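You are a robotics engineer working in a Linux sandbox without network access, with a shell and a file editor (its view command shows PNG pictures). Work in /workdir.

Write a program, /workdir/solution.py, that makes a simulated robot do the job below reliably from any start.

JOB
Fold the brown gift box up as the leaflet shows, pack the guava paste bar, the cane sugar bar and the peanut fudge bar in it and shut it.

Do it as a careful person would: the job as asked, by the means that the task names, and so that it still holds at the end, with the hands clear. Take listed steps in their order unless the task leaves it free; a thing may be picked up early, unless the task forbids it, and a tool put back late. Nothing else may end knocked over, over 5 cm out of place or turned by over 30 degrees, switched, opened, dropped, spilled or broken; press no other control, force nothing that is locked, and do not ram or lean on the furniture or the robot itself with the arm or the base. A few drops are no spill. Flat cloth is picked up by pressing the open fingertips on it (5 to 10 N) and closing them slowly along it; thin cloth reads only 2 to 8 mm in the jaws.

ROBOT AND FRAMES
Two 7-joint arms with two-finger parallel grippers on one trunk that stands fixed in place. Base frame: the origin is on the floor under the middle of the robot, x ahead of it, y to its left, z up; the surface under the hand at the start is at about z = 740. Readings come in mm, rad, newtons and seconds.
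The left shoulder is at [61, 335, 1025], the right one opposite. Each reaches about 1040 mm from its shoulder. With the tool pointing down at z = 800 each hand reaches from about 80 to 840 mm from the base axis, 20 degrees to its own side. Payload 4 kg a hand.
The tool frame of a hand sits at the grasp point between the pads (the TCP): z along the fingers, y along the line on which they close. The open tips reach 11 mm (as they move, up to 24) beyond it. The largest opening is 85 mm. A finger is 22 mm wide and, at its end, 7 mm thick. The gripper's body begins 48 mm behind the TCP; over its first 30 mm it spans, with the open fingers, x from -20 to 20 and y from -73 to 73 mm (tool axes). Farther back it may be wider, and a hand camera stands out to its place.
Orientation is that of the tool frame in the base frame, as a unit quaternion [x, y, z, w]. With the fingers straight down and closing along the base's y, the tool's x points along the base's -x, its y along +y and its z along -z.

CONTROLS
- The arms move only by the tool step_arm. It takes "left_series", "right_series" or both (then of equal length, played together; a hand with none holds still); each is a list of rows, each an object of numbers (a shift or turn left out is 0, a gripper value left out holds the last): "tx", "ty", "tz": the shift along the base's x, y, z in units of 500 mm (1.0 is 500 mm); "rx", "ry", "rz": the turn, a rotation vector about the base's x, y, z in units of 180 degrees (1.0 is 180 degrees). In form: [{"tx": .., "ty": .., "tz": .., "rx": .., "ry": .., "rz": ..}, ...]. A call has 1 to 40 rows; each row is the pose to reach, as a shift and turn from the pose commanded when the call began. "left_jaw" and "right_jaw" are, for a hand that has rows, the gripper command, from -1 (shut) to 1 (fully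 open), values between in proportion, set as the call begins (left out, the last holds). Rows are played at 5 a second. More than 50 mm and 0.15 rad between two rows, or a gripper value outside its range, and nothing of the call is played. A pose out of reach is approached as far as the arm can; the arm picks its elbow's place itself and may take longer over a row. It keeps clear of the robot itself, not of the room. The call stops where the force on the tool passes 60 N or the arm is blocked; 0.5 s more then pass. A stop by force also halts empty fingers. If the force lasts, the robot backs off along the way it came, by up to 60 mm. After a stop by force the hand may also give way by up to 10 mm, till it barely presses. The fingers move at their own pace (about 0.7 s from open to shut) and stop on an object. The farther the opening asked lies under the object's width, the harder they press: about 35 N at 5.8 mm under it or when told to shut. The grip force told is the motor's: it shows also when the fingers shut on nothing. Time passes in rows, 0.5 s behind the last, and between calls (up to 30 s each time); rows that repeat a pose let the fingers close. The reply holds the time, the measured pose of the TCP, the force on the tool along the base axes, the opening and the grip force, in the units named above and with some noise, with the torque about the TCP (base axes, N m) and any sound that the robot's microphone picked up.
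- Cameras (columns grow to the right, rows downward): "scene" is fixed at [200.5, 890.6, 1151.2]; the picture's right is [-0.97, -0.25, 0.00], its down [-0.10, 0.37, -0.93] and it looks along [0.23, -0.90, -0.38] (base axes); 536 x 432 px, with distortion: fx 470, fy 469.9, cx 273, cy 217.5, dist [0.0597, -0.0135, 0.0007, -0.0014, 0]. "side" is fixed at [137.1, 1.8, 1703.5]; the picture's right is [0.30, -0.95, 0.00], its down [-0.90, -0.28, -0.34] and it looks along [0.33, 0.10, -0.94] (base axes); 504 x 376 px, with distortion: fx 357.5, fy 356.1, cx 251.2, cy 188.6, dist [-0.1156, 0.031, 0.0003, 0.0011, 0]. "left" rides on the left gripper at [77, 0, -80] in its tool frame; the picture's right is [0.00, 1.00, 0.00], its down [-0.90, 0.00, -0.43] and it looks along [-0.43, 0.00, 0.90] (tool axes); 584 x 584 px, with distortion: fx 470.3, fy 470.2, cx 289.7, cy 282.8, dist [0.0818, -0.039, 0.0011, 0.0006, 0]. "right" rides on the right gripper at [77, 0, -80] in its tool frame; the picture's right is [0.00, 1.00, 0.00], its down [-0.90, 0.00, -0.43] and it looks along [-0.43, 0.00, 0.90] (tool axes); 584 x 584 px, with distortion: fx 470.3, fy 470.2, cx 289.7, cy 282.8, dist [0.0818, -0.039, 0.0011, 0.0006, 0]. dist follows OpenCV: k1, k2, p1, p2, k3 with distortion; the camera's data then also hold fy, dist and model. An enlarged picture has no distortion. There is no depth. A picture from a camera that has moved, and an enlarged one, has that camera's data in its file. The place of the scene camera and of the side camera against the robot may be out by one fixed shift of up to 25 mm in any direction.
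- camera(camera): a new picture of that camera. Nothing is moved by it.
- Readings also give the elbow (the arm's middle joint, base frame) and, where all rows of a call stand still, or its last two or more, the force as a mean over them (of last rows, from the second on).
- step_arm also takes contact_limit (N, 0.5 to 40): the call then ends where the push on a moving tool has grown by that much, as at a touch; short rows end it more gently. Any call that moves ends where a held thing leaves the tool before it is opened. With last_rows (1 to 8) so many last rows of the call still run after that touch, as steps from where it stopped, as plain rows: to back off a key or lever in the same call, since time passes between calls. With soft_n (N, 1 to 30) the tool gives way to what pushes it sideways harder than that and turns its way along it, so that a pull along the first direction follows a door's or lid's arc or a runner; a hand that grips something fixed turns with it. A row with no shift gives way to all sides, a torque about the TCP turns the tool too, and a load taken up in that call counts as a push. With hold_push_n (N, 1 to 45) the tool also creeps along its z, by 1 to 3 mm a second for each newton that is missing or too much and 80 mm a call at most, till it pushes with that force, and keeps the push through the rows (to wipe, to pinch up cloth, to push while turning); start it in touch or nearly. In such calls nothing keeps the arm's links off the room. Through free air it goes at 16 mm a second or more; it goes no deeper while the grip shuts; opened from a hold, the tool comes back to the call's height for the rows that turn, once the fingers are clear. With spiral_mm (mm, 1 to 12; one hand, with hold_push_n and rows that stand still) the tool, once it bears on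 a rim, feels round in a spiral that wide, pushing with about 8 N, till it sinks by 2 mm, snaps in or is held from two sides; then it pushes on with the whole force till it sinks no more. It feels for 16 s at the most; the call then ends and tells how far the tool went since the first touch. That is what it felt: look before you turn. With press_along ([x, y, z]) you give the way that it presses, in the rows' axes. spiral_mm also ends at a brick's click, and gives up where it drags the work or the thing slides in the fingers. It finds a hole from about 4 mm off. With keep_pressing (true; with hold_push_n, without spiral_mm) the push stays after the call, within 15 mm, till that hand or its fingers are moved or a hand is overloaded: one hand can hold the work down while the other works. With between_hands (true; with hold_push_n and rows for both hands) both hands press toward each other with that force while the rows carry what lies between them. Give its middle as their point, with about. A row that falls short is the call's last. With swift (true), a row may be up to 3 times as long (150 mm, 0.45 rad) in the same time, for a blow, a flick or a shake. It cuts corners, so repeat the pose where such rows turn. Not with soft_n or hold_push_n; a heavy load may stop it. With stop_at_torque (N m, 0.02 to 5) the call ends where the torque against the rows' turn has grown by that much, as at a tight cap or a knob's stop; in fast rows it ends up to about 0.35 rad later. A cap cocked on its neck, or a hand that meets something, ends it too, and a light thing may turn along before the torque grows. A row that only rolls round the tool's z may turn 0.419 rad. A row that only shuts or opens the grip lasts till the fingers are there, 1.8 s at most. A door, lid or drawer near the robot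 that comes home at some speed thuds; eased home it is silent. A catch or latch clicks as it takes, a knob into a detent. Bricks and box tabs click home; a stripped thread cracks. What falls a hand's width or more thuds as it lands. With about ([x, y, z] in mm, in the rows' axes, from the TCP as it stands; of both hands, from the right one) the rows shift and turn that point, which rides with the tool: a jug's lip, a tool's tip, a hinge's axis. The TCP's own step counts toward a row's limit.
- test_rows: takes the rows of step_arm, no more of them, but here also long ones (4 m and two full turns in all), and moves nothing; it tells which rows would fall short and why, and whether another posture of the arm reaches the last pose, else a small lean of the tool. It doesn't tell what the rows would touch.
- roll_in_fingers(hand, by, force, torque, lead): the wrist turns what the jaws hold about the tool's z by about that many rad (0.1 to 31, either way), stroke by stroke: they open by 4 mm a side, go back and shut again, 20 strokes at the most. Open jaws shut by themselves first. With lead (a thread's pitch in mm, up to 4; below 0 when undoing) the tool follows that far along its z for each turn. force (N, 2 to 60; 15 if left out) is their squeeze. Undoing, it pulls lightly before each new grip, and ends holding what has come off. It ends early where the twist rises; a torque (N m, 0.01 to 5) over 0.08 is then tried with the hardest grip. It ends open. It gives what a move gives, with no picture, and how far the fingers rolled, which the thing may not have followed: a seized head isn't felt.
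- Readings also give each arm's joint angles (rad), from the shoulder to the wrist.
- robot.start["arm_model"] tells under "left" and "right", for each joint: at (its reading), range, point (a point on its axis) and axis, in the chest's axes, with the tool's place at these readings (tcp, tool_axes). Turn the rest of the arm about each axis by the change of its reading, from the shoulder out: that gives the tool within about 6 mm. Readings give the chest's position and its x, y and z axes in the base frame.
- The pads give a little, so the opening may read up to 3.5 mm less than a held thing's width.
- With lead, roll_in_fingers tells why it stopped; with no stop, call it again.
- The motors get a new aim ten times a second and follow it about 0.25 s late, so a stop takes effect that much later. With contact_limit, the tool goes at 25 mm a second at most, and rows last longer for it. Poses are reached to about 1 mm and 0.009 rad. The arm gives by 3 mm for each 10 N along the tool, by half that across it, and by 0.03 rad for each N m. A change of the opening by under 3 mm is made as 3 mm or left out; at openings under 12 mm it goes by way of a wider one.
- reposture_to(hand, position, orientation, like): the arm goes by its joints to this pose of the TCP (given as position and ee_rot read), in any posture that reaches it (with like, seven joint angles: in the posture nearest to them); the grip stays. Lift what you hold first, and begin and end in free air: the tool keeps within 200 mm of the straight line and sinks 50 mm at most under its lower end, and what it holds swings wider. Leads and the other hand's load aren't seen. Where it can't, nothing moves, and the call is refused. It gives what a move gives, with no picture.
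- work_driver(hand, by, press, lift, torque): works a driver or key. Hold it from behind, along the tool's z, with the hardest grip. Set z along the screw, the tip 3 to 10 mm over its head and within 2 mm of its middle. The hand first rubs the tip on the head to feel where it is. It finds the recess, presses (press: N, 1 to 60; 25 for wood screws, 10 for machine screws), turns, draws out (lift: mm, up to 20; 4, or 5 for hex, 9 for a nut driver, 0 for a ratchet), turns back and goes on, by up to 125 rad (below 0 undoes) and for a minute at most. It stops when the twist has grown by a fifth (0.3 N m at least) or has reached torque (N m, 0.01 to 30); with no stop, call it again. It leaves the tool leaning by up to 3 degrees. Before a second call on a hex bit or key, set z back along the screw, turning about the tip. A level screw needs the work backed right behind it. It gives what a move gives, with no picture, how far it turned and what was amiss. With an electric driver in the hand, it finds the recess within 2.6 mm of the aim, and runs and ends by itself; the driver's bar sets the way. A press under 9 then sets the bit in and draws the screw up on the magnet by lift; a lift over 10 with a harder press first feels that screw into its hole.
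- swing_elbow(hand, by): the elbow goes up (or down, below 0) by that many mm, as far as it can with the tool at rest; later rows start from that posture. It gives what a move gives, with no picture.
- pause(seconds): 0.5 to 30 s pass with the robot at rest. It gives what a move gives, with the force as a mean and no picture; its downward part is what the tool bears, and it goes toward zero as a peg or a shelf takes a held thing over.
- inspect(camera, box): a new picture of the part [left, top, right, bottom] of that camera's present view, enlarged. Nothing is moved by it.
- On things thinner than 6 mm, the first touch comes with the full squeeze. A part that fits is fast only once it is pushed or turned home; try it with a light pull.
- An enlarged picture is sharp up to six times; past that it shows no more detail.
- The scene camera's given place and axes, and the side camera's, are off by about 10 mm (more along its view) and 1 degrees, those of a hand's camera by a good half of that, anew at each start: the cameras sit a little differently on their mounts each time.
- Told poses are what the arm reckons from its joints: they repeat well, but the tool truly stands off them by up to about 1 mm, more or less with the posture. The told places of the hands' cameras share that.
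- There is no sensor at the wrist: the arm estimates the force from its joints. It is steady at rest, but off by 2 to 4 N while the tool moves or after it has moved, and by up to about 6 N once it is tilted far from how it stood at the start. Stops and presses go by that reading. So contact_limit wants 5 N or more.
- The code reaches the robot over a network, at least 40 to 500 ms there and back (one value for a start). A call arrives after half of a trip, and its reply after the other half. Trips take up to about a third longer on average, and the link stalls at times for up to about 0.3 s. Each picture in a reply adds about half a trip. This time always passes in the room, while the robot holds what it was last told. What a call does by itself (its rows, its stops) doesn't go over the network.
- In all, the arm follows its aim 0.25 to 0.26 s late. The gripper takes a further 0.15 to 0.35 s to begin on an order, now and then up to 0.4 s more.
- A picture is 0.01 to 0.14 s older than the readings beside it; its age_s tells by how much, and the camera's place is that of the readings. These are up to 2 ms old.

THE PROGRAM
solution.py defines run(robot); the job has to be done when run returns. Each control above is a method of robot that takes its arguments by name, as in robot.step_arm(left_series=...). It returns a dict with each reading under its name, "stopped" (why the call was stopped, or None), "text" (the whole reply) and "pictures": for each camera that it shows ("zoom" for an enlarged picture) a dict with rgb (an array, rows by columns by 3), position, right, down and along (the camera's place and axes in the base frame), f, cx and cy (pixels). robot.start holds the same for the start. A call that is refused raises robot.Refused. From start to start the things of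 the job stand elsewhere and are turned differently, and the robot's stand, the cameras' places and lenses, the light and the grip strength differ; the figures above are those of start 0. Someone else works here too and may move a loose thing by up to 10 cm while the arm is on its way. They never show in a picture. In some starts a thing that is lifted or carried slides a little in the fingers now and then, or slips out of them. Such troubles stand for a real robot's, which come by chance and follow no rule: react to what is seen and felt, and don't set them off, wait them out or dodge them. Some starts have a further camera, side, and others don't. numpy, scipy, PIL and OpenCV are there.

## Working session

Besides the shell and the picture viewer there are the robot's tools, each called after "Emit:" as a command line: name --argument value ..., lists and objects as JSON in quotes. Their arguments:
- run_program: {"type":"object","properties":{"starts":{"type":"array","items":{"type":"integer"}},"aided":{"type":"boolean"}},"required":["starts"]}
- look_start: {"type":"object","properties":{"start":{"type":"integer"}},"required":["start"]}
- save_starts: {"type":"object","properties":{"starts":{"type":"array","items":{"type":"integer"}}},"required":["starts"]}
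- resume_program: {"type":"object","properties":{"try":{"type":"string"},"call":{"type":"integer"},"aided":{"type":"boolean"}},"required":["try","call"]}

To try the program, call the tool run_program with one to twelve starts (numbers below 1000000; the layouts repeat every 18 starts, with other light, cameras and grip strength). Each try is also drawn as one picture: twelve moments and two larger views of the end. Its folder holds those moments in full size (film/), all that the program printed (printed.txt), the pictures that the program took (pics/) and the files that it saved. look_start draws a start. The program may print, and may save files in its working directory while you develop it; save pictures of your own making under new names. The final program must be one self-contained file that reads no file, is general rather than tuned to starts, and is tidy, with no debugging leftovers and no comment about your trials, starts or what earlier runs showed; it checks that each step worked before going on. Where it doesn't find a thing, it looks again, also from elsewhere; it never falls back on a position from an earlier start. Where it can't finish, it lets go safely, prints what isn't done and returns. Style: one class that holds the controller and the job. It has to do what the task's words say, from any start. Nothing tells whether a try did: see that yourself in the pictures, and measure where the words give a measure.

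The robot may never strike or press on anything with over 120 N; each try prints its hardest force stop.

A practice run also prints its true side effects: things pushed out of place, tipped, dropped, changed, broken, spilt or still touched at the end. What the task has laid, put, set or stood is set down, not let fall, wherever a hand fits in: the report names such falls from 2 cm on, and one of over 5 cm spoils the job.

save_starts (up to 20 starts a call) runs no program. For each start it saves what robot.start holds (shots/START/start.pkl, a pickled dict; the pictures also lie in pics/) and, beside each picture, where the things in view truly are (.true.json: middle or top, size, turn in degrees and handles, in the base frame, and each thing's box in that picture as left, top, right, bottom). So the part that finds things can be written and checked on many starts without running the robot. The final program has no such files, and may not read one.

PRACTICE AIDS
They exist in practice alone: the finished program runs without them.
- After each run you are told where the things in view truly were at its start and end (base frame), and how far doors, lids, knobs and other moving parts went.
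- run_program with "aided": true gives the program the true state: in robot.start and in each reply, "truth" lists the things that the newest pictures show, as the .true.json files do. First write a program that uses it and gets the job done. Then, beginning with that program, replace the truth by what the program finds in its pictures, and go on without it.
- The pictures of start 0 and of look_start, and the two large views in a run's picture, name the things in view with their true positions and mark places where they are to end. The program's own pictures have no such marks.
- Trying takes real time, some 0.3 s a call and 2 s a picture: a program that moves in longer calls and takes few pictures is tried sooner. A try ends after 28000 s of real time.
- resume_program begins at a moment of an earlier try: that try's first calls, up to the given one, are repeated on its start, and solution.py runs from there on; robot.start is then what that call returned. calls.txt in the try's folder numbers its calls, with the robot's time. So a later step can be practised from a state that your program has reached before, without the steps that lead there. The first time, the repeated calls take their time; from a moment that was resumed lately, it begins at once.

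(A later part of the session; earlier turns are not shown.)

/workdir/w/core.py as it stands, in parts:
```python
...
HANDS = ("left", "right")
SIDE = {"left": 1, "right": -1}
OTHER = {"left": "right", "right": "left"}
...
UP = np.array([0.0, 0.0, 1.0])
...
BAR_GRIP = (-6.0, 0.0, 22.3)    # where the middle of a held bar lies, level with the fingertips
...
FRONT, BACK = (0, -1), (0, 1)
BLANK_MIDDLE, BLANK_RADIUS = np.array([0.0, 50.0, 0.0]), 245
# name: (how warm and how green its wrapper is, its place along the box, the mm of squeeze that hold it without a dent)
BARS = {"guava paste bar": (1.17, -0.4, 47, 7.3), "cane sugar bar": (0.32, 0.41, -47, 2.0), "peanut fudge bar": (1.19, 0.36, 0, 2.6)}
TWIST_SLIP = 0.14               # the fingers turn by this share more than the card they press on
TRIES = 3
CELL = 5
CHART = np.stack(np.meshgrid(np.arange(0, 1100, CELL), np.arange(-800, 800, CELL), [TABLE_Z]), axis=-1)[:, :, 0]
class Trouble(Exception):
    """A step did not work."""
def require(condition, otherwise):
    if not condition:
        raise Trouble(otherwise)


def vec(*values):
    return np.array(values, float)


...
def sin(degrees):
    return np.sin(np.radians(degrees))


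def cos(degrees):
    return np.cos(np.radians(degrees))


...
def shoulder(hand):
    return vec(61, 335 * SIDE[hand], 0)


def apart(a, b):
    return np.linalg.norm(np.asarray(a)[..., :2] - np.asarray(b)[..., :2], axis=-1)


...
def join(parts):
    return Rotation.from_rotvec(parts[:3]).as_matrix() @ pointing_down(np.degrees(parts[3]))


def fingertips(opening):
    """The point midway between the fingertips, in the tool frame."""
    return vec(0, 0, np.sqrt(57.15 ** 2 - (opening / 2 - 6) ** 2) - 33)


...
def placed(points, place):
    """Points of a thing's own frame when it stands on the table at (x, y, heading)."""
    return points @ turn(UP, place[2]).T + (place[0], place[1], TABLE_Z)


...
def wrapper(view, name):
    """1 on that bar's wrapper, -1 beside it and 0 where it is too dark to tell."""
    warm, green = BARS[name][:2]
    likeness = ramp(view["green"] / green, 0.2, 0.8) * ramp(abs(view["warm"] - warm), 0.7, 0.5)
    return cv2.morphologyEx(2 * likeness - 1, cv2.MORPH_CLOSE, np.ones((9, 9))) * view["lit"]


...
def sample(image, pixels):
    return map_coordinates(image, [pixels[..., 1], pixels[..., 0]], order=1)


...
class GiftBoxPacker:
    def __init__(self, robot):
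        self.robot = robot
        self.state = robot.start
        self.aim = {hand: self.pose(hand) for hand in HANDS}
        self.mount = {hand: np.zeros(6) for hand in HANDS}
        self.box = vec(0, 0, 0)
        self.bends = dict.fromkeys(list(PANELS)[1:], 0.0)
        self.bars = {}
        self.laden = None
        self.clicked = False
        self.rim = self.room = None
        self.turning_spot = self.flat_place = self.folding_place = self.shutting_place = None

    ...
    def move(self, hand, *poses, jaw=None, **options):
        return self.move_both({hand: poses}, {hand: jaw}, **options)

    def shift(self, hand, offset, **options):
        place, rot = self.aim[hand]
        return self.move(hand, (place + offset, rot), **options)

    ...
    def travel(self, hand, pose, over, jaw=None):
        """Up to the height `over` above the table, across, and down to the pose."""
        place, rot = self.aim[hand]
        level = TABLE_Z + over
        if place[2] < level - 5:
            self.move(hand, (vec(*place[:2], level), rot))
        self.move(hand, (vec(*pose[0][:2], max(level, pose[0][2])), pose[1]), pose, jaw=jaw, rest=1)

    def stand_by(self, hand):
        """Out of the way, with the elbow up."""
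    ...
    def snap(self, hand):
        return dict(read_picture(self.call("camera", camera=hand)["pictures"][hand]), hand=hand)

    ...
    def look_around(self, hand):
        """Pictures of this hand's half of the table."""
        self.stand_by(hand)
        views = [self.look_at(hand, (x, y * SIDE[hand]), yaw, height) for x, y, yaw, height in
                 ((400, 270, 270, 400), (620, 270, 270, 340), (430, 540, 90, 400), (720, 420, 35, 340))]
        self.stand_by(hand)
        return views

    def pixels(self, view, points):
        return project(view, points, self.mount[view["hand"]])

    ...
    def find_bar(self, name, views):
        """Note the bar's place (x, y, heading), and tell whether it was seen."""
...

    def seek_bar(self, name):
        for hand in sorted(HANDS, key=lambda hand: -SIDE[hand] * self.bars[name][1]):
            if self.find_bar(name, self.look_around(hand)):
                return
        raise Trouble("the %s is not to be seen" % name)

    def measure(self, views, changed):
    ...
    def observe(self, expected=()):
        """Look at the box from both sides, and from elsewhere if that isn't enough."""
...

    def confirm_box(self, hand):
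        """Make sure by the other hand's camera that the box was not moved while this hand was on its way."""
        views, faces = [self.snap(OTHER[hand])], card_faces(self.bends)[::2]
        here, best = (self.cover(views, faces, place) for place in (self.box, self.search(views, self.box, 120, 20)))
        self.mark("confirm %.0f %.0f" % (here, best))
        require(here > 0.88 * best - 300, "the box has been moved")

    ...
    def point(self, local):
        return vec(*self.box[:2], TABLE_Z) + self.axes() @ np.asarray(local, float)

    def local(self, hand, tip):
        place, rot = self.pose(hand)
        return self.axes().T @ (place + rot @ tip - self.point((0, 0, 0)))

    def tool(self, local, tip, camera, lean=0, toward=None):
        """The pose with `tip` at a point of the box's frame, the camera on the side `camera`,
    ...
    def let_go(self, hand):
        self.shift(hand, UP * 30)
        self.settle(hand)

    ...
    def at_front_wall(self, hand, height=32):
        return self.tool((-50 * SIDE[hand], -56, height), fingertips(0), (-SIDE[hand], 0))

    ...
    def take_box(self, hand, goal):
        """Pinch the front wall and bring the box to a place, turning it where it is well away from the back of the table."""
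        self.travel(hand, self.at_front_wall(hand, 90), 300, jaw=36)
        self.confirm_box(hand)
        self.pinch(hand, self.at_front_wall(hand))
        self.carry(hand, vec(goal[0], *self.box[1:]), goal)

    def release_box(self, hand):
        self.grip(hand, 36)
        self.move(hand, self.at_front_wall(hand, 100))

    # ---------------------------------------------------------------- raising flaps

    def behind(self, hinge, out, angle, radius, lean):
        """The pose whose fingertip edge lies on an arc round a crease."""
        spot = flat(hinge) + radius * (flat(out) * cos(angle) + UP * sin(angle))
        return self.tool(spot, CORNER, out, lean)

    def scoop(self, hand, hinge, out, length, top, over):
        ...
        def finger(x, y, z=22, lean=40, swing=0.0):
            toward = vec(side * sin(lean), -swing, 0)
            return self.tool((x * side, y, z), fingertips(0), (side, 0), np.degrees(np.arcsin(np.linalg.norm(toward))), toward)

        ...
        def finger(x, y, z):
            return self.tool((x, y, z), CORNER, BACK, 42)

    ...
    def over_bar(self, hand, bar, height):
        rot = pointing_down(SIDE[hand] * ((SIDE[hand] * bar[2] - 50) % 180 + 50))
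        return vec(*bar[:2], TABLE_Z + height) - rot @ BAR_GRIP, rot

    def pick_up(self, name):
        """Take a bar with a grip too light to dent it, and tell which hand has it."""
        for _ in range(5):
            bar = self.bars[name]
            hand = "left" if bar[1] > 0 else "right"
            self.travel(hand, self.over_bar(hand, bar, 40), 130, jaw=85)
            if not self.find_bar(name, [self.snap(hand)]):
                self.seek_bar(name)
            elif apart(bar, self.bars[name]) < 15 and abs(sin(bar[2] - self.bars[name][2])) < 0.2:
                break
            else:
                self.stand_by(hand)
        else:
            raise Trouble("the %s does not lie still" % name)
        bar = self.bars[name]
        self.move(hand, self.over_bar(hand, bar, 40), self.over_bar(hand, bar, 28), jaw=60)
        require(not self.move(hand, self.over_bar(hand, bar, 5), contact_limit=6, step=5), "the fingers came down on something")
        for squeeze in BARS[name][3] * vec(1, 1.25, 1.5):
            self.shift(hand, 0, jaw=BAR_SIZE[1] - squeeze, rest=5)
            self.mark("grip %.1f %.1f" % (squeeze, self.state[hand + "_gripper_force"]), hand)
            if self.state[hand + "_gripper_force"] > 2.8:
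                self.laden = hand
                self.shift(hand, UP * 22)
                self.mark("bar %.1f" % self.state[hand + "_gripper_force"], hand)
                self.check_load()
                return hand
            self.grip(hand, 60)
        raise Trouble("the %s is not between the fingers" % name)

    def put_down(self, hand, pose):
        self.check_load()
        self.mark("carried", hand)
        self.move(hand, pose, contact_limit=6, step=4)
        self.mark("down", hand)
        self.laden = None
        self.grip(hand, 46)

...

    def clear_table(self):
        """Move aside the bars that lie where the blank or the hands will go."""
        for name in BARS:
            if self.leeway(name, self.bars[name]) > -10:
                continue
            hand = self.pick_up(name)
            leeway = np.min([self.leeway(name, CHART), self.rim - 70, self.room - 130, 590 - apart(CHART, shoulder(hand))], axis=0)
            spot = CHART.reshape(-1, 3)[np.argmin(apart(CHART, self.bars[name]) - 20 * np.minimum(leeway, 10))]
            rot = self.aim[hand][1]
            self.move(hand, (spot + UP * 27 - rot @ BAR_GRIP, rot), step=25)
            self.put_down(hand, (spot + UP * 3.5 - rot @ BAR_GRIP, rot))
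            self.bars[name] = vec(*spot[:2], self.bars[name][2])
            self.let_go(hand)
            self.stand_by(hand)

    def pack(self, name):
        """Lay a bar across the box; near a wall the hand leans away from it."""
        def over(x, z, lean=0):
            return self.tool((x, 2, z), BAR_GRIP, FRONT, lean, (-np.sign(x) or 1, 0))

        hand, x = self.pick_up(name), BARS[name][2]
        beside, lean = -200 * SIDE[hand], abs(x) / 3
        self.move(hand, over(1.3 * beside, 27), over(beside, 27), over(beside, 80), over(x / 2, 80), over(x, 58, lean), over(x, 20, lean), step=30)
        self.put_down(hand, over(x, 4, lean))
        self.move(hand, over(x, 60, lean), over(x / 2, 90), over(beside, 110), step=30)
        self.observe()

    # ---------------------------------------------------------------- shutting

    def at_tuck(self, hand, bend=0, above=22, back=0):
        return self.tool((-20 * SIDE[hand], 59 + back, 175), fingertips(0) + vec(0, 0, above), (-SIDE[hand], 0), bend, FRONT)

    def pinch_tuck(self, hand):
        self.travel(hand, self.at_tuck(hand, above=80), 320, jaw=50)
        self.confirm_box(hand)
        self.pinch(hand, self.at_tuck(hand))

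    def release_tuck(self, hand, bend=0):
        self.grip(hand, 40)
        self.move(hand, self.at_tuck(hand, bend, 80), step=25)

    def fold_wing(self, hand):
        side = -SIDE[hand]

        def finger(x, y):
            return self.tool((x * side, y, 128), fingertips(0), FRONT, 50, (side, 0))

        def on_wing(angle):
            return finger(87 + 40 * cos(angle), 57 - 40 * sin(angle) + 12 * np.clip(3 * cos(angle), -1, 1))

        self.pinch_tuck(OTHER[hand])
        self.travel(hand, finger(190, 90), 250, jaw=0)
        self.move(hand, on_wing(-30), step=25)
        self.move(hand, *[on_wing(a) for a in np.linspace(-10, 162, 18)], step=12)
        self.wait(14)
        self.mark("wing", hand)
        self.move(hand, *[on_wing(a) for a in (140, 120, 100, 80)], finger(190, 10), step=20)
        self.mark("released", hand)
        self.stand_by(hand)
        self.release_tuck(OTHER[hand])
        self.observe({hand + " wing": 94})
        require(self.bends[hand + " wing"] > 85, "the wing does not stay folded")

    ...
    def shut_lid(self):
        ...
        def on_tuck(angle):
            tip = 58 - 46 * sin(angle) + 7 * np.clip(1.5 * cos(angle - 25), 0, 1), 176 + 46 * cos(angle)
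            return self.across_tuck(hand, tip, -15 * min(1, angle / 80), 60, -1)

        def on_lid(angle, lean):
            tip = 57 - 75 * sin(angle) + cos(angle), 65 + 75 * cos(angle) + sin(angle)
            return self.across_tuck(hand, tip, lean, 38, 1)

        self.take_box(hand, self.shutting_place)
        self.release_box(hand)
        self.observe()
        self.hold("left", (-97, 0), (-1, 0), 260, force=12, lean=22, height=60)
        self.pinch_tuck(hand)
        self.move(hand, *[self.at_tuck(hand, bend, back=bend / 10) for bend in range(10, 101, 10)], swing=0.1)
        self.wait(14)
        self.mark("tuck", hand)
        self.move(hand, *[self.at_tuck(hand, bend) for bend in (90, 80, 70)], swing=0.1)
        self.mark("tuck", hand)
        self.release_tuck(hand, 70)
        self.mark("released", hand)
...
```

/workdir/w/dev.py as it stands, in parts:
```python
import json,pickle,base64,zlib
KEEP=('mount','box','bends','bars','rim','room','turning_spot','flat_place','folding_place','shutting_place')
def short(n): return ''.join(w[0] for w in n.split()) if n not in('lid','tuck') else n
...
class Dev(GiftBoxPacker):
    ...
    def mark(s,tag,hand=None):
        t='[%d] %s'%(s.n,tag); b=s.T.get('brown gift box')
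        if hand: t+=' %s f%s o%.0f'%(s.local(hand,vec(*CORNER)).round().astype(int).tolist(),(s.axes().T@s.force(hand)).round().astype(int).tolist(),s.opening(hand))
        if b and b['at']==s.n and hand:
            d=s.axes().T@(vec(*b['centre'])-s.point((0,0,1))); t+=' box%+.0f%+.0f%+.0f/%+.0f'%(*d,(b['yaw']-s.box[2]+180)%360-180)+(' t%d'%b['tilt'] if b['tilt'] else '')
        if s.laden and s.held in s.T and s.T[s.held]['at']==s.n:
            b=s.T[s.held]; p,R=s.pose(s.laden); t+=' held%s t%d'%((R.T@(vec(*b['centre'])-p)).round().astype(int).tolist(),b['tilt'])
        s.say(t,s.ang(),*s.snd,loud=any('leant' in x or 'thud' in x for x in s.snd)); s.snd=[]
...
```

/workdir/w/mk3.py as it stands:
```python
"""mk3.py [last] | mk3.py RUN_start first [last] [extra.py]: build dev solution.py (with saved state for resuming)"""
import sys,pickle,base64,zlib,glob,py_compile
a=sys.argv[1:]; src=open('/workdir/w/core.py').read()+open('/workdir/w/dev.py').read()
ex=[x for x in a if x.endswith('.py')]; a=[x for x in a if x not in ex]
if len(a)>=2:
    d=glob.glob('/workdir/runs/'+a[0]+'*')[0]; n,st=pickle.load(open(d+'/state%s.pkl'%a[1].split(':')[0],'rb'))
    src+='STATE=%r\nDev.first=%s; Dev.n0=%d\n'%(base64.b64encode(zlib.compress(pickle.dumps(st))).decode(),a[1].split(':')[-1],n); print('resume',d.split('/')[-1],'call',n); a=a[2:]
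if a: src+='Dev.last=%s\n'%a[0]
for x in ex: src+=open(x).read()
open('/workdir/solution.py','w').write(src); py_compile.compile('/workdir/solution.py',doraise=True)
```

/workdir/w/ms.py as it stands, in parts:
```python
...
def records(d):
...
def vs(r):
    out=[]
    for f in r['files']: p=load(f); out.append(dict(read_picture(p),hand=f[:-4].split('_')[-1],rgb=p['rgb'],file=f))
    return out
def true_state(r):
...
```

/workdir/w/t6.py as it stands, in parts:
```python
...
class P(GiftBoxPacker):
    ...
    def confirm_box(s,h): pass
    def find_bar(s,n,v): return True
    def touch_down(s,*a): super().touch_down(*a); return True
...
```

View /tmp/m.png

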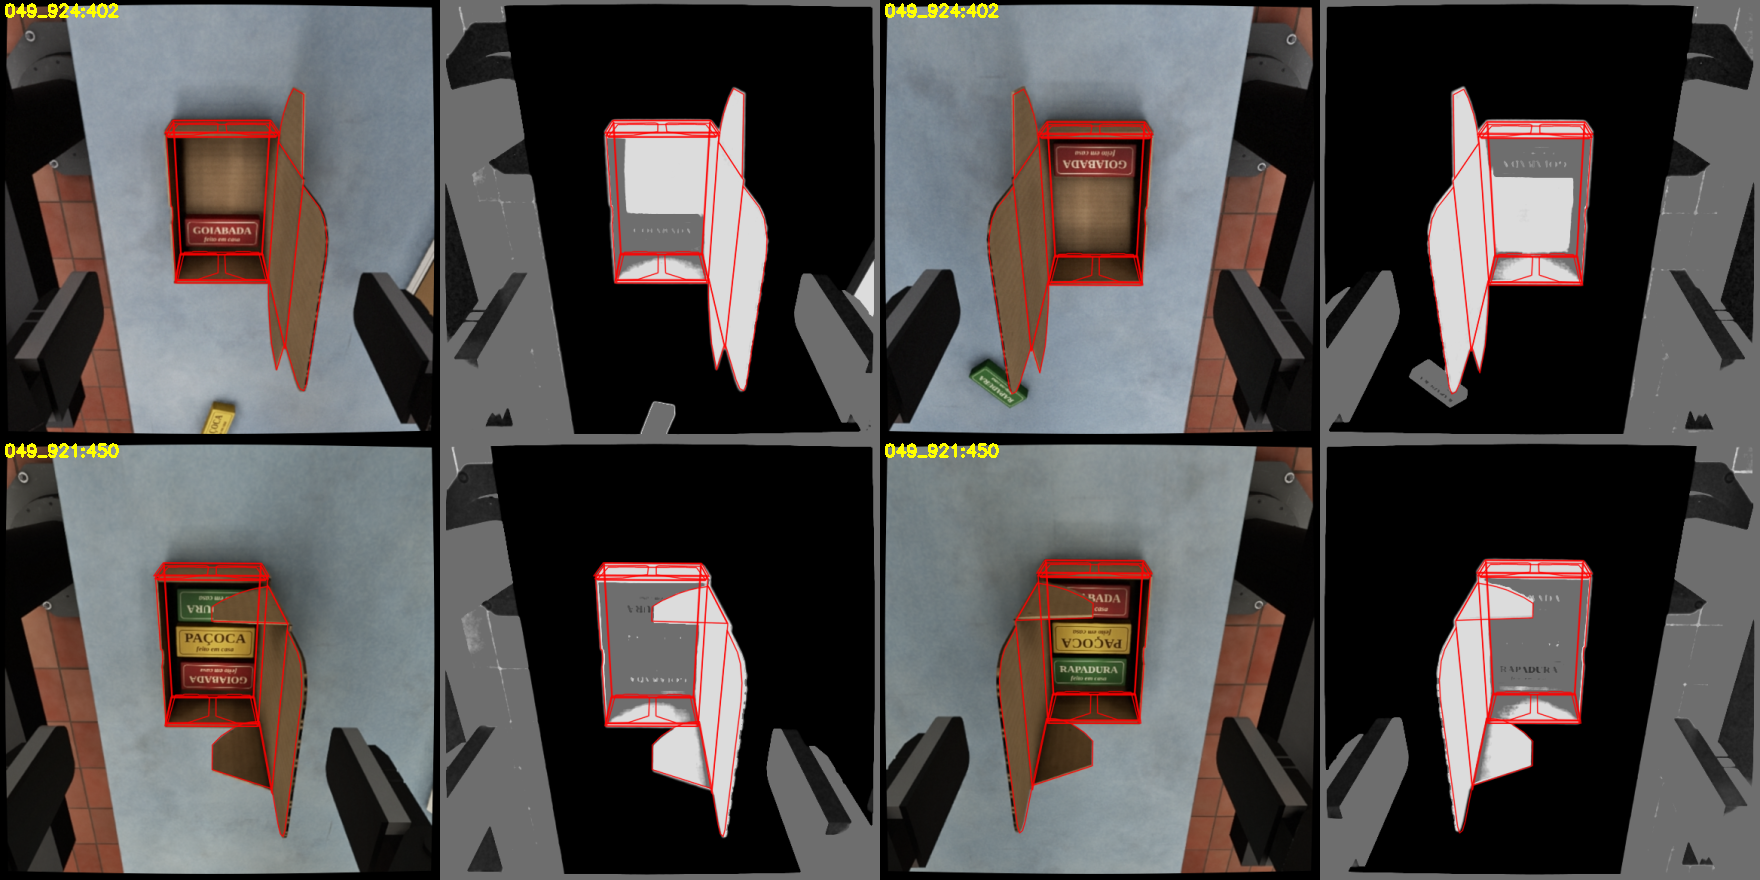

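```bash
cd /workdir; for r in 046_start909 046_start916 048_start923 049_start921 049_start922 049_start926; do echo $r; grep -E "\] (grip|down|carried)|END" runs/$r/marks.txt | grep -v carried | sed -E 's/END.*guav/END guav/' | cut -c1-120; done; grep -n "down" runs/049_start92[126]/marks.txt | wc -l
```

```text
046_start909
[48] down [361,-122,3] f[0,1,2] o33 box-1+0+0/-0 held[-5,0,19] t0 
[60] down [293,-221,3] f[1,-1,-1] o40 box-1+0+0/-0 held[-8,0,18] t0 
[72] down [-362,369,2] f[1,0,4] o39 box-1+0+0/-0 held[-7,1,18] t0 
[412] down [48,8,7] f[-1,-2,0] o36 box+1-0+0/+0 held[-9,0,18] t10 
[431] down [-47,8,12] f[-1,-1,0] o40 box+1-0+0/+0 held[-8,-1,21] t15 
[450] down [-1,8,12] f[1,0,2] o39 box+0-0+0/+0 held[-8,0,20] t0 
END guav[49,4,10] cane[-52,2,10] pean[-2,4,10]
046_start916
[47] down [-418,-360,4] f[2,1,1] o35 box-1-0+0/+1 held[-6,0,20] t0 
[59] down [-411,-479,3] f[2,3,1] o40 box-1-0+0/+1 held[-7,0,18] t0 
[345] down [49,7,7] f[1,0,-1] o35 box+1-1+0/+0 held[-7,0,18] t11 
[364] down [-48,8,10] f[3,0,-2] o40 box+1-1+0/+0 held[-6,0,19] t15 
[383] down [-1,7,11] f[0,0,-1] o38 box+1-1+0/+0 held[-8,1,19] t0 
END guav[48,6,10] cane[-53,5,10] pean[-2,6,10]
048_start923
END guav[-417,-84,8] cane[-346,165,8] pean[364,158,8]
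049_start921
[43] grip 7.3 3.3 [-114,-214,3] f[-1,2,2] o34 box+0-1+0/-0 
[46] down [-201,-369,3] f[-1,0,1] o34 box+0-1+0/-0 held[-8,0,18] t0 
[55] grip 2.0 18.4 [-310,-215,4] f[0,1,0] o40 box+0-1+0/-0 
[58] down [-358,-202,4] f[-1,0,1] o40 box+0-1+0/-0 held[-8,0,19] t0 
[369] grip 7.3 3.9 [-419,-84,4] f[0,0,1] o34 box-0-0+0/+0 
[372] down [48,8,7] f[-1,0,1] o34 box-0-0+0/+0 held[-9,0,18] t10 
[388] grip 2.0 17.6 [-394,142,4] f[-1,1,-1] o40 box-1-0+0/+0 
[391] down [-47,8,11] f[1,2,2] o40 box-1-0+0/+0 held[-9,0,20] t15 
[407] grip 2.6 3.8 [334,166,4] f[-1,2,1] o39 box-1-0+0/+0 
[410] down [-1,8,17] f[0,1,2] o39 box-1-0+0/+0 held[-5,0,19] t0 
END guav[45,7,10] cane[-48,6,10] pean[-2,3,10]
049_start922
[43] grip 2.0 18.4 [-224,235,4] f[-1,2,1] o40 box-0+0+0/-1 
[46] down [-273,207,4] f[-1,1,3] o40 box-0+0+0/-1 held[-3,-1,19] t0 
[55] grip 2.6 3.7 [278,19,3] f[0,0,0] o39 box-0+0+0/-1 
[58] down [374,126,3] f[0,1,2] o39 box-0+0+0/-1 held[-7,-1,19] t0 
[106] grip 2.6 3.9 [-105,323,4] f[0,0,2] o39 box-0+0+0/-0 
[109] down [-102,408,4] f[1,0,4] o39 box-0+0+0/-0 held[-6,0,20] t0 
[367] grip 7.3 3.3 [-441,77,3] f[-1,1,3] o34 box+0+1+0/-0 
[370] down [48,8,7] f[-3,1,2] o34 box+0+1+0/-0 held[-6,-1,17] t12 
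[386] grip 2.0 19.0 [-378,188,3] f[-1,0,0] o40 box+0+0+0/-0 
[389] down [-47,8,10] f[-1,0,3] o40 box+0+0+0/-0 held[-4,-1,19] t15 
[405] grip 2.6 4.0 [361,184,4] f[-1,1,0] o39 box+0+0+0/-0 
[408] down [0,9,17] f[2,1,0] o39 box+0+0+0/-0 held[-5,0,19] t2 
END guav[48,1,10] cane[-48,0,10] pean[0,1,10]
049_start926
[43] grip 7.3 3.9 [-271,98,4] f[0,2,0] o34 box+0+0+0/-0 
[46] down [-346,181,4] f[0,1,2] o34 box+0+0+0/-0 held[-6,0,20] t0 
[55] grip 2.0 17.5 [-146,216,4] f[1,1,1] o41 box+0+0+0/-0 
[58] down [-405,72,4] f[1,-1,2] o41 box+0+0+0/-0 held[-6,0,18] t4 
[67] grip 2.6 3.3 [448,49,4] f[1,-1,-1] o39 box+0+0+0/-0 
[70] down [485,55,3] f[3,0,1] o39 box+0+0+0/-0 held[-5,1,19] t0 
[381] grip 7.3 3.9 [-389,179,4] f[1,1,1] o35 box+0+0+0/+0 
[384] down [48,7,10] f[0,1,0] o35 box+0+0+0/+0 held[-7,0,20] t10 
[400] grip 2.0 17.7 [-450,71,4] f[1,-1,0] o40 box+0+0+0/+0 
[403] down [-47,7,11] f[0,0,1] o40 box+0+0+0/+0 held[-6,0,19] t15 
[419] grip 2.6 3.1 [439,44,3] f[0,2,3] o39 box+0+0+0/+0 
[422] down [-1,8,17] f[2,2,1] o39 box+0+0+0/+0 held[-6,1,19] t0 
END guav[47,2,10] cane[-47,3,10] pean[-2,2,10]
17
```

```bash
cd /workdir; for r in runs/04[6-9]_start*; do echo -n "${r#runs/}: "; grep -E "\] (bar [0-9]|carried)" $r/marks.txt | sed -E 's/.*\] (bar|carried).*held(\[[-0-9,]*\]) t([0-9]+).*/\1\2t\3/' | sed 's/carried/>/; s/^bar/ /' | cut -c1-22 | tr -d '\n'; echo; done
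```

```text
046_start907:  [-4,0,19]t2 [-5,-1,19]t0 [-5,0,18]t0
046_start909:  [-6,0,19]t0 [-7,0,18]t0 [-6,0,18]t0 [-8,0,19]t0 [-7,0,19]t0 [-7,0,20]t0
046_start912:  [-6,0,18]t0 [-8,0,19]t0
046_start916:  [-7,0,19]t0 [-6,0,19]t0 [-8,0,19]t0 [-7,0,19]t0 [-7,1,20]t0
047_start918:  [-5,1,19]t0 [-5,0,19]t0
047_start919:  [-7,0,19]t0 [-9,0,19]t0 [-6,0,17]t0
047_start920:  [-7,0,19]t0 [-4,0,20]t0
047_start923:  [-6,0,20]t0 [-9,1,18]t0 [-6,0,19]t0
048_start923: 
049_start919:  [-7,0,19]t0>[-8,0,24]t4 [-10,0,18]t0>[-10,0,18]t0 [-5,-1,17]t0>[-5,0,17]t0 [-7,0,19]t0>[-7,0,19]t16 [-9,0,20]t0
049_start921:  [-8,0,18]t0>[-9,0,19]t0 [-8,0,20]t0>[-8,0,19]t0 [-9,0,20]t0>[-9,0,19]t16 [-9,0,19]t0>[-9,0,19]t15 [-5,0,19]t0>[-5,0,19]t0
049_start922:  [-3,-1,19]t0>[-4,0,20]t0 [-6,0,19]t0>[-7,0,18]t0 [-6,0,19]t2>[-6,0,20]t2 [-6,0,19]t0>[-6,-1,19]t16 [-4,-1,19]t0>[-4,0,19]t15 [-7,0,19]t2>[-5,0,19]t2
049_start924:  [-6,0,20]t0>[-6,0,20]t0 [-5,1,19]t0>[-5,1,19]t0 [-6,0,18]t0>[-6,0,19]t16 [-6,-1,18]t0 [-5,0,19]t0>[-5,0,19]t16 [-5,1,19]t1>[-7,0,19]t0
049_start926:  [-6,0,20]t0>[-6,1,19]t0 [-6,0,18]t4>[-6,0,18]t4 [-5,0,19]t0>[-5,0,19]t0 [-7,0,19]t0>[-7,0,22]t16 [-7,0,19]t0>[-6,0,20]t15 [-6,0,19]t0>[-6,0,19]t0
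```

```bash
cd /workdir/w; cat > t8.py <<'E'
from ms import *
floor=np.stack(np.meshgrid(np.arange(-82,83,2),np.arange(-52,53,2),[19]),axis=-1).reshape(-1,3)
for d in sys.argv[1:]:
    R=[r for r in records(d) if r['true'].get('left inner wall',0)>70 and r['true'].get('right inner wall',0)>70 and r['true'].get('right wing',0)<40]
    for r in R:
        s=true_state(r); V=vs(r); out=[]
        for name in BARS:
            W=[sample(wrapper(v,name),s.pixels(v,placed(floor,s.box))) for v in V]
            seen=np.min(W,axis=0)>0.3
            out.append('%s %.2f x%.0f y%.0f'%(name[:4],seen.sum()*4/3800,*(floor[seen,:2].mean(axis=0) if seen.any() else (0,0))))
        print(d,r['n'][-1],' | '.join(out))
E
python3 t8.py 046_909 046_916 049_919 049_921 049_922 049_924 049_926
```

```text
046_909 401 guav 0.00 x0 y0 | cane 0.00 x0 y0 | pean 0.00 x0 y0
046_909 422 guav 0.88 x46 y5 | cane 0.00 x0 y0 | pean 0.00 x0 y0
046_909 441 guav 0.90 x46 y5 | cane 0.94 x-47 y3 | pean 0.00 x0 y0
046_909 460 guav 0.89 x48 y5 | cane 0.92 x-52 y3 | pean 1.00 x-2 y4
046_916 334 guav 0.00 x0 y0 | cane 0.00 x0 y0 | pean 0.00 x0 y0
046_916 355 guav 0.88 x47 y4 | cane 0.00 x0 y0 | pean 0.00 x0 y0
046_916 374 guav 0.89 x48 y4 | cane 0.92 x-48 y3 | pean 0.00 x0 y0
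046_916 393 guav 0.86 x49 y4 | cane 0.92 x-52 y4 | pean 1.00 x-1 y5
049_919 376 guav 0.00 x0 y0 | cane 0.00 x0 y0 | pean 0.00 x0 y0
049_919 395 guav 0.89 x46 y5 | cane 0.00 x0 y0 | pean 0.00 x0 y0
049_919 417 guav 0.93 x45 y6 | cane 0.00 x0 y0 | pean 0.00 x0 y0
049_919 467 guav 0.91 x48 y4 | cane 0.00 x0 y0 | pean 0.00 x0 y0
049_921 363 guav 0.00 x0 y0 | cane 0.00 x0 y0 | pean 0.00 x0 y0
049_921 382 guav 0.89 x48 y6 | cane 0.00 x0 y0 | pean 0.00 x0 y0
049_921 401 guav 0.90 x48 y6 | cane 0.92 x-44 y5 | pean 0.00 x0 y0
049_921 420 guav 0.90 x47 y7 | cane 0.96 x-45 y6 | pean 1.02 x1 y3
049_922 361 guav 0.00 x0 y0 | cane 0.00 x0 y0 | pean 0.00 x0 y0
049_922 380 guav 0.87 x47 y1 | cane 0.00 x0 y0 | pean 0.00 x0 y0
049_922 399 guav 0.86 x47 y1 | cane 0.90 x-45 y0 | pean 0.00 x0 y0
049_922 418 guav 0.89 x47 y1 | cane 0.90 x-48 y0 | pean 0.95 x-0 y2
049_924 382 guav 0.00 x0 y0 | cane 0.00 x0 y0 | pean 0.00 x0 y0
049_924 401 guav 0.85 x49 y1 | cane 0.00 x0 y0 | pean 0.00 x0 y0
049_924 423 guav 0.86 x49 y1 | cane 0.00 x0 y0 | pean 0.00 x0 y0
049_924 455 guav 0.17 x39 y-31 | cane 0.00 x0 y0 | pean 0.00 x0 y0
049_924 474 guav 0.76 x43 y-4 | cane 0.00 x0 y0 | pean 0.88 x-2 y-4
049_926 375 guav 0.00 x0 y0 | cane 0.00 x0 y0 | pean 0.00 x0 y0
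049_926 394 guav 0.86 x46 y2 | cane 0.00 x0 y0 | pean 0.00 x0 y0
049_926 413 guav 0.89 x46 y2 | cane 0.97 x-47 y2 | pean 0.00 x0 y0
049_926 432 guav 0.86 x45 y2 | cane 0.97 x-47 y2 | pean 0.99 x-3 y2
```

```bash
cd /workdir/w; python3 - <<'E'
s=open('core.py').read()
def rep(a,b,n=1):
    global s
    assert s.count(a)==n,(a,s.count(a)); s=s.replace(a,b)
rep('''# name: (how warm and how green its wrapper is, its place along the box, the mm of squeeze that hold it without a dent)
BARS = {"guava paste bar": (1.17, -0.4, 47, 7.3), "cane sugar bar": (0.32, 0.41, -47, 2.0), "peanut fudge bar": (1.19, 0.36, 0, 2.6)}''',
'''# name: (how warm and how green its wrapper is, the mm of squeeze that hold it without a dent)
BARS = {"guava paste bar": (1.17, -0.4, 7.3), "cane sugar bar": (0.32, 0.41, 2.6), "peanut fudge bar": (1.19, 0.36, 2.6)}
ELBOW_ROOM = 270                # this far from the open box's middle, a hand can turn freely''')
rep('TRIES = 3','TRIES = 5')
rep('''def apart(a, b):''','''def nearer(spot):
    return "left" if spot[1] > 0 else "right"


def apart(a, b):''')
rep('''        self.bars = {}
        self.laden''','''        self.bars = {}
        self.packed = {}
        self.laden''')
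rep('''    def seek_bar(self, name):
        for hand in sorted(HANDS, key=lambda hand: -SIDE[hand] * self.bars[name][1]):
            if self.find_bar(name, self.look_around(hand)):
                return
        raise Trouble("the %s is not to be seen" % name)
''','''    def bar(self, name):
        """Where a bar lies on the table; if that isn't known, the hands look for it."""
        found = name in self.bars or any(self.find_bar(name, self.look_around(hand)) for hand in HANDS)
        require(found, "the %s is not to be seen" % name)
        return self.bars[name]
''')
rep('''    def confirm_box(self, hand):''','''    def look_in(self):
        """Note how far along the box each bar in it lies."""
        views, self.packed = self.observe(), {}
        inside = np.stack(np.meshgrid(np.arange(-82, 83, 2), np.arange(-52, 53, 2), [19]), axis=-1).reshape(-1, 3)
        for name in BARS:
            seen = np.min([sample(wrapper(view, name), self.pixels(view, placed(inside, self.box))) for view in views], axis=0) > 0.3
            if seen.mean() > 0.05:
                self.packed[name] = inside[seen, 0].mean()
        self.mark("packed %s" % {name[:4]: round(x) for name, x in self.packed.items()})

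    def confirm_box(self, hand):''')
rep('''        self.move(hand, self.at_front_wall(hand, 100))
''','''        self.move(hand, self.at_front_wall(hand, 100))

    def bring_box(self, goal):
        if apart(self.box, goal) > 20 or abs(self.box[2] - goal[2]) > 5:
            hand = nearer(self.box + goal)
            self.take_box(hand, goal)
            self.release_box(hand)
            self.look_in()
''')
a=s.index('    def pick_up(self, name):'); b=s.index('        self.move(hand, self.over_bar(hand, bar, 40), self.over_bar(hand, bar, 28), jaw=60)')
s=s[:a]+'''    def pick_up(self, name):
        """Take a bar with a grip too light to dent it, and tell which hand has it."""
        expected = self.bars.pop(name)
        hand = nearer(expected)
        self.travel(hand, self.over_bar(hand, expected, 40), 130, jaw=85)
        require(self.find_bar(name, [self.snap(hand)]), "the %s is gone" % name)
        bar = self.bars[name]
        require(apart(bar, expected) < 15 and abs(sin(bar[2] - expected[2])) < 0.2, "the %s has been moved" % name)
        del self.bars[name]
'''+s[b:]
rep('BARS[name][3]','BARS[name][2]')
rep('self.shift(hand, UP * 22)','self.shift(hand, UP * 27)')
a=s.index('    def clear_table(self):'); b=s.index('    # ---------------------------------------------------------------- shutting')
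s=s[:a]+'''    def clear_table(self):
        """Move aside the bars that lie where the blank or the hands will go."""
        for name in BARS:
            bar = self.bar(name)
            if self.leeway(name, bar) > -10:
                continue
            hand = self.pick_up(name)
            leeway = np.min([self.leeway(name, CHART), self.rim - 70, self.room - 130, 590 - apart(CHART, shoulder(hand))], axis=0)
            spot = CHART.reshape(-1, 3)[np.argmin(apart(CHART, bar) - 20 * np.minimum(leeway, 10))]
            rot = self.aim[hand][1]
            self.move(hand, (spot + UP * 32 - rot @ BAR_GRIP, rot), step=25)
            self.put_down(hand, (spot + UP * 3.5 - rot @ BAR_GRIP, rot))
            self.bars[name] = vec(*spot[:2], bar[2])
            self.let_go(hand)
            self.stand_by(hand)

    def widest_gap(self):
        """The place along the box that is farthest from the bars in it, and how far."""
        places = np.arange(47, -48, -1)
        gaps = np.min([abs(places - x) for x in self.packed.values()] or [np.inf], axis=0)
        return places[np.argmax(gaps)], np.max(gaps)

    def part_bars(self):
        """Push the packed bars toward the side walls, so that the fingers fit in beside the next one."""
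        def fingers(x, z, opening=0):
            return self.tool((x, 6, z), fingertips(opening), FRONT)

        hand, x = nearer(self.box), self.widest_gap()[0]
        self.travel(hand, fingers(x, 90), 280, jaw=0)
        self.confirm_box(hand)
        require(not self.move(hand, fingers(x, 8), contact_limit=6, step=5), "the fingers came down on something")
        self.move(hand, fingers(0, 8), step=10)
        self.move(hand, fingers(0, 8, 52), jaw=52, rest=4)
        self.mark("parted", hand)
        self.stand_by(hand)
        self.look_in()

    def lay_in(self, hand, x):
        """Carry the bar low round the box, lift it over the side wall and lay it down, leaning away from the nearer wall."""
        def over(x, z, lean=0):
            return self.tool((x, 2, z), BAR_GRIP, FRONT, lean, (-np.sign(x) or 1, 0))

        start, rot = self.local(hand, BAR_GRIP), self.aim[hand][1]
        side, lean = -SIDE[hand], abs(x) / 3
        polar = np.linspace((np.hypot(*start[:2]), np.degrees(np.arctan2(*start[:2]))), (ELBOW_ROOM, 90 * side), 5)[1:-1]
        way = [(self.point((r * sin(bearing), r * cos(bearing), 32)) - rot @ BAR_GRIP, rot) for r, bearing in polar]
        self.move(hand, *way, over(ELBOW_ROOM * side, 32), step=30)
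        self.confirm_box(hand)
        self.move(hand, over(200 * side, 32), over(200 * side, 84), over(x / 2, 84), over(x, 58, lean), over(x, 22, lean), step=30)
        self.put_down(hand, over(x, 4, lean))
        self.move(hand, over(x, 60, lean), over(x / 2, 90), over(200 * side, 110), step=30)

    def pack(self, name):
        if name not in self.bars:
            self.look_in()
            if name in self.packed:
                return
        bar, stand = self.bar(name), self.folding_place.copy()
        if apart(bar, stand) < ELBOW_ROOM:
            stand[1] = bar[1] + np.copysign(ELBOW_ROOM + 20, self.box[1] - bar[1])
        self.bring_box(stand)
        if self.widest_gap()[1] < 56:
            self.part_bars()
        self.lay_in(self.pick_up(name), self.widest_gap()[0])
        self.look_in()
        require(name in self.packed, "the %s is not in the box" % name)

'''+s[b:]
rep('''        self.pinch_tuck(OTHER[hand])
        self.travel(hand, finger(190, 90)''','''        self.bring_box(self.folding_place)
        self.pinch_tuck(OTHER[hand])
        self.travel(hand, finger(190, 90)''')
rep('''        self.take_box(hand, self.shutting_place)
        self.release_box(hand)
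        self.observe()
''','''        self.bring_box(self.shutting_place)
''')
open('core.py','w').write(s)
d=open('dev.py').read()
d=d.replace("'bars','rim'","'bars','packed','rim'")
open('dev.py','w').write(d)
E
grep -n "seek_bar" core.py dev.py; grep -n "def leeway" -A9 core.py
```

```text
917:    def leeway(self, name, spots):
918-        """How far a bar at these spots is from being in the way of the work."""
919-        x, y, _ = self.flat_place
920-        middles = [self.point(BLANK_MIDDLE), self.turning_spot, vec(x, y, 0), vec(self.folding_place[0], 0, 0)]
921-        busy = [(spot, BLANK_RADIUS + 55) for a, b in zip(middles, middles[1:]) for spot in np.linspace(a, b, 5)]
922-        busy += [((x, y + along), 110) for along in (-370, -290, 270)] + [((self.folding_place[0], along), 130) for along in (-300, 300)]
923-        busy += [(bar, 110) for other, bar in self.bars.items() if other != name and spots.ndim > 1]
924-        return np.min([apart(spots, spot) - radius for spot, radius in busy], axis=0)
925-
926-    def clear_table(self):
```

```bash
cd /workdir; sed -i 's/    def find_bar(s,n,v): return True/    def find_bar(s,n,v): s.bars[n]=s.last_bar; return True\n    def pick_up(s,n): s.last_bar=s.bars[n]; s.cur=n; return super().pick_up(n)\n    def look_in(s):\n        s.observe()\n        if s.inbox is not None: s.packed[s.cur]=s.inbox; s.inbox=None\n    inbox=None\n    def lay_in(s,h,x): super().lay_in(h,x); s.inbox=x/' w/t6.py; timeout 550 python3 w/t6.py all 909 2>&1 | cut -c1-200 | tail -8; python3 w/mk3.py 049_start919 11
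```

```text
lock the right side margin -0.09(r7) elbow 1092 clear (127, 'grip', 'cam') arms 128 wristX 424..779
lock the left side margin -0.09(l7) elbow 1097 clear (126, 'cam', 'grip') arms 128 wristX 423..556
pack the guava paste bar margin 0.45(r6) elbow 1213 clear (413, 'fore', 'grip') arms 416 wristX 509..556
pack the cane sugar bar margin 0.45(r6) elbow 1192 clear (395, 'fore', 'grip') arms 404 wristX 509..631
pack the peanut fudge bar margin 0.33(r6) elbow 1197 clear (422, 'grip', 'cam') arms 439 wristX 486..636
fold the right wing margin -0.02(r7) elbow 1164 clear (168, 'grip', 'grip') arms 236 wristX 500..640
fold the left wing margin -0.02(l7) elbow 1164 clear (168, 'grip', 'grip') arms 236 wristX 509..640
shut the lid margin 0.36(l6) elbow 975 clear (131, 'grip', 'grip') arms 137 wristX 343..610
resume 049_start919 call 377
```

Emit:
resume_program --try "049_start919" --call 377 --aided true

```text
start 919: the program ran to its end; ended at 1840 s after 282 calls; force stops 0; side effects: none; picture: runs/050_start919/film.png
truly, at the start (base frame, mm): brown gift box middle [408.0, 7.0, 741.0], turned -119.0 degrees; guava paste bar middle [279.0, 274.0, 748.0], turned 77.0 degrees; brown gift box inside top [412.0, 5.0, 742.0], turned -119.0 degrees; cane sugar bar middle [508.0, 294.0, 748.0], turned -1.0 degrees; peanut fudge bar middle [556.0, -179.0, 750.0], turned -168.0 degrees; brown gift box right lid wing middle [511.0, -171.0, 741.0], turned to -0.0 degrees (shut 90.0, open 0.0); brown gift box lid middle [562.0, -77.0, 741.0], turned to -0.0 degrees (shut 90.0, open 0.0); brown gift box right back ear middle [430.0, -134.0, 741.0], turned to 0.0 degrees (shut 90.0, open 0.0); brown gift box tuck flap middle [635.0, -118.0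, 741.0], turned to 0.0 degrees (shut 90.0, open 0.0); brown gift box back wall middle [486.0, -36.0, 741.0], turned to -0.0 degrees (shut 90.0, open 0.0); brown gift box right outer wall middle [349.0, -101.0, 741.0], turned to 0.0 degrees (shut 90.0, open 0.0); brown gift box right wall top middle [333.0, -131.0, 741.0], turned to -0.0 degrees (shut 90.0, open 0.0); brown gift box left lid wing middle [614.0, 16.0, 741.0], turned to 0.0 degrees (shut 90.0, open 0.0); brown gift box right inner wall middle [317.0, -161.0, 741.0], turned to -0.0 degrees (shut 90.0, open 0.0); brown gift box left back ear middle [538.0, 64.0, 741.0], turned to -0.0 degrees (shut 90.0, open 0.0); brown gift box right front ear middle [278.0, -51.0, 741.0], turned to 0.0 degrees (shut 90.0, open 0.0)
truly, at the end (base frame, mm): brown gift box middle [432.0, -150.0, 741.0], turned 1.0 degrees; guava paste bar middle [492.0, -146.0, 750.0], turned 89.0 degrees; brown gift box inside top [432.0, -146.0, 742.0], turned 1.0 degrees; cane sugar bar middle [373.0, -145.0, 750.0], turned -88.0 degrees; peanut fudge bar middle [431.0, -146.0, 750.0], turned 91.0 degrees; brown gift box tuck flap middle [433.0, -203.0, 798.0], turned to 99.6 degrees (shut 90.0, open 0.0); brown gift box front wall middle [433.0, -206.0, 773.0], turned to 89.8 degrees (shut 90.0, open 0.0); brown gift box lid middle [432.0, -149.0, 816.0], turned to 77.8 degrees (shut 90.0, open 0.0); brown gift box left wall top middle [343.0, -151.0, 805.0], turned to 88.6 degrees (shut 90.0, open 0.0); brown gift box right wall top middle [521.0, -149.0, 805.0], turned to 88.4 degrees (shut 90.0, open 0.0); brown gift box left front ear middle [344.0, -182.0, 771.0], turned to 89.5 degrees (shut 90.0, open 0.0); brown gift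 box left lid wing middle [352.0, -155.0, 793.0], turned to 95.4 degrees (shut 90.0, open 0.0); brown gift box right front ear middle [521.0, -180.0, 771.0], turned to 89.5 degrees (shut 90.0, open 0.0); brown gift box right lid wing middle [513.0, -153.0, 793.0], turned to 93.9 degrees (shut 90.0, open 0.0); brown gift box left inner wall middle [346.0, -151.0, 774.0], turned to 90.7 degrees (shut 90.0, open 0.0); brown gift box left outer wall middle [341.0, -151.0, 773.0], turned to 89.6 degrees (shut 90.0, open 0.0)
truly, parts that move: brown gift box right lid wing turns from 90 (shut) to 0 (open) degrees: -0 at the start, -0 to 158 on the way, 93.9 at the end; brown gift box lid turns from 90 (shut) to 0 (open) degrees: -0 at the start, -4.5 to 79.1 on the way, 77.8 at the end; brown gift box right back ear turns from 90 (shut) to 0 (open) degrees: 0 at the start, -21.6 to 154 on the way, 89.5 at the end; brown gift box tuck flap turns from 90 (shut) to 0 (open) degrees: 0 at the start, -28.9 to 126.7 on the way, 99.6 at the end; brown gift box back wall turns from 90 (shut) to 0 (open) degrees: -0 at the start, -0 to 149.6 on the way, 90.6 at the end; brown gift box right outer wall turns from 90 (shut) to 0 (open) degrees: 0 at the start, 0 to 90.4 on the way, 89.6 at the end; brown gift box right wall top turns from 90 (shut) to 0 (open) degrees: -0 at the start, -0.3 to 103.5 on the way, 88.4 at the end; brown gift box left lid wing turns from 90 (shut) to 0 (open) degrees: 0 at the start, 0 to 160.1 on the way, 95.4 at the end
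Trouble: the lid does not stay shut
step 16 call 565
Trouble: the card is not between the fingers
step 16 call 589
Trouble: the card is not between the fingers
[609] REFUSED reposture_to it found no way there; nothing moved
step 16 call 609
Trouble: the card is not between the fingers
step 16 call 634
Trouble: the card is not between the fingers
step 16 call 658
Not done: shut the lid
END bw=91 fw=90 lbe=90 lfe=90 liw=91 low=90 lwt=89 lw=95 lid=78 rbe=90 rfe=90 riw=91 row=90 rwt=88 rw=94 tuck=100 guav[59,3,10] cane[-60,5,10] pean[-2,4,10]
```

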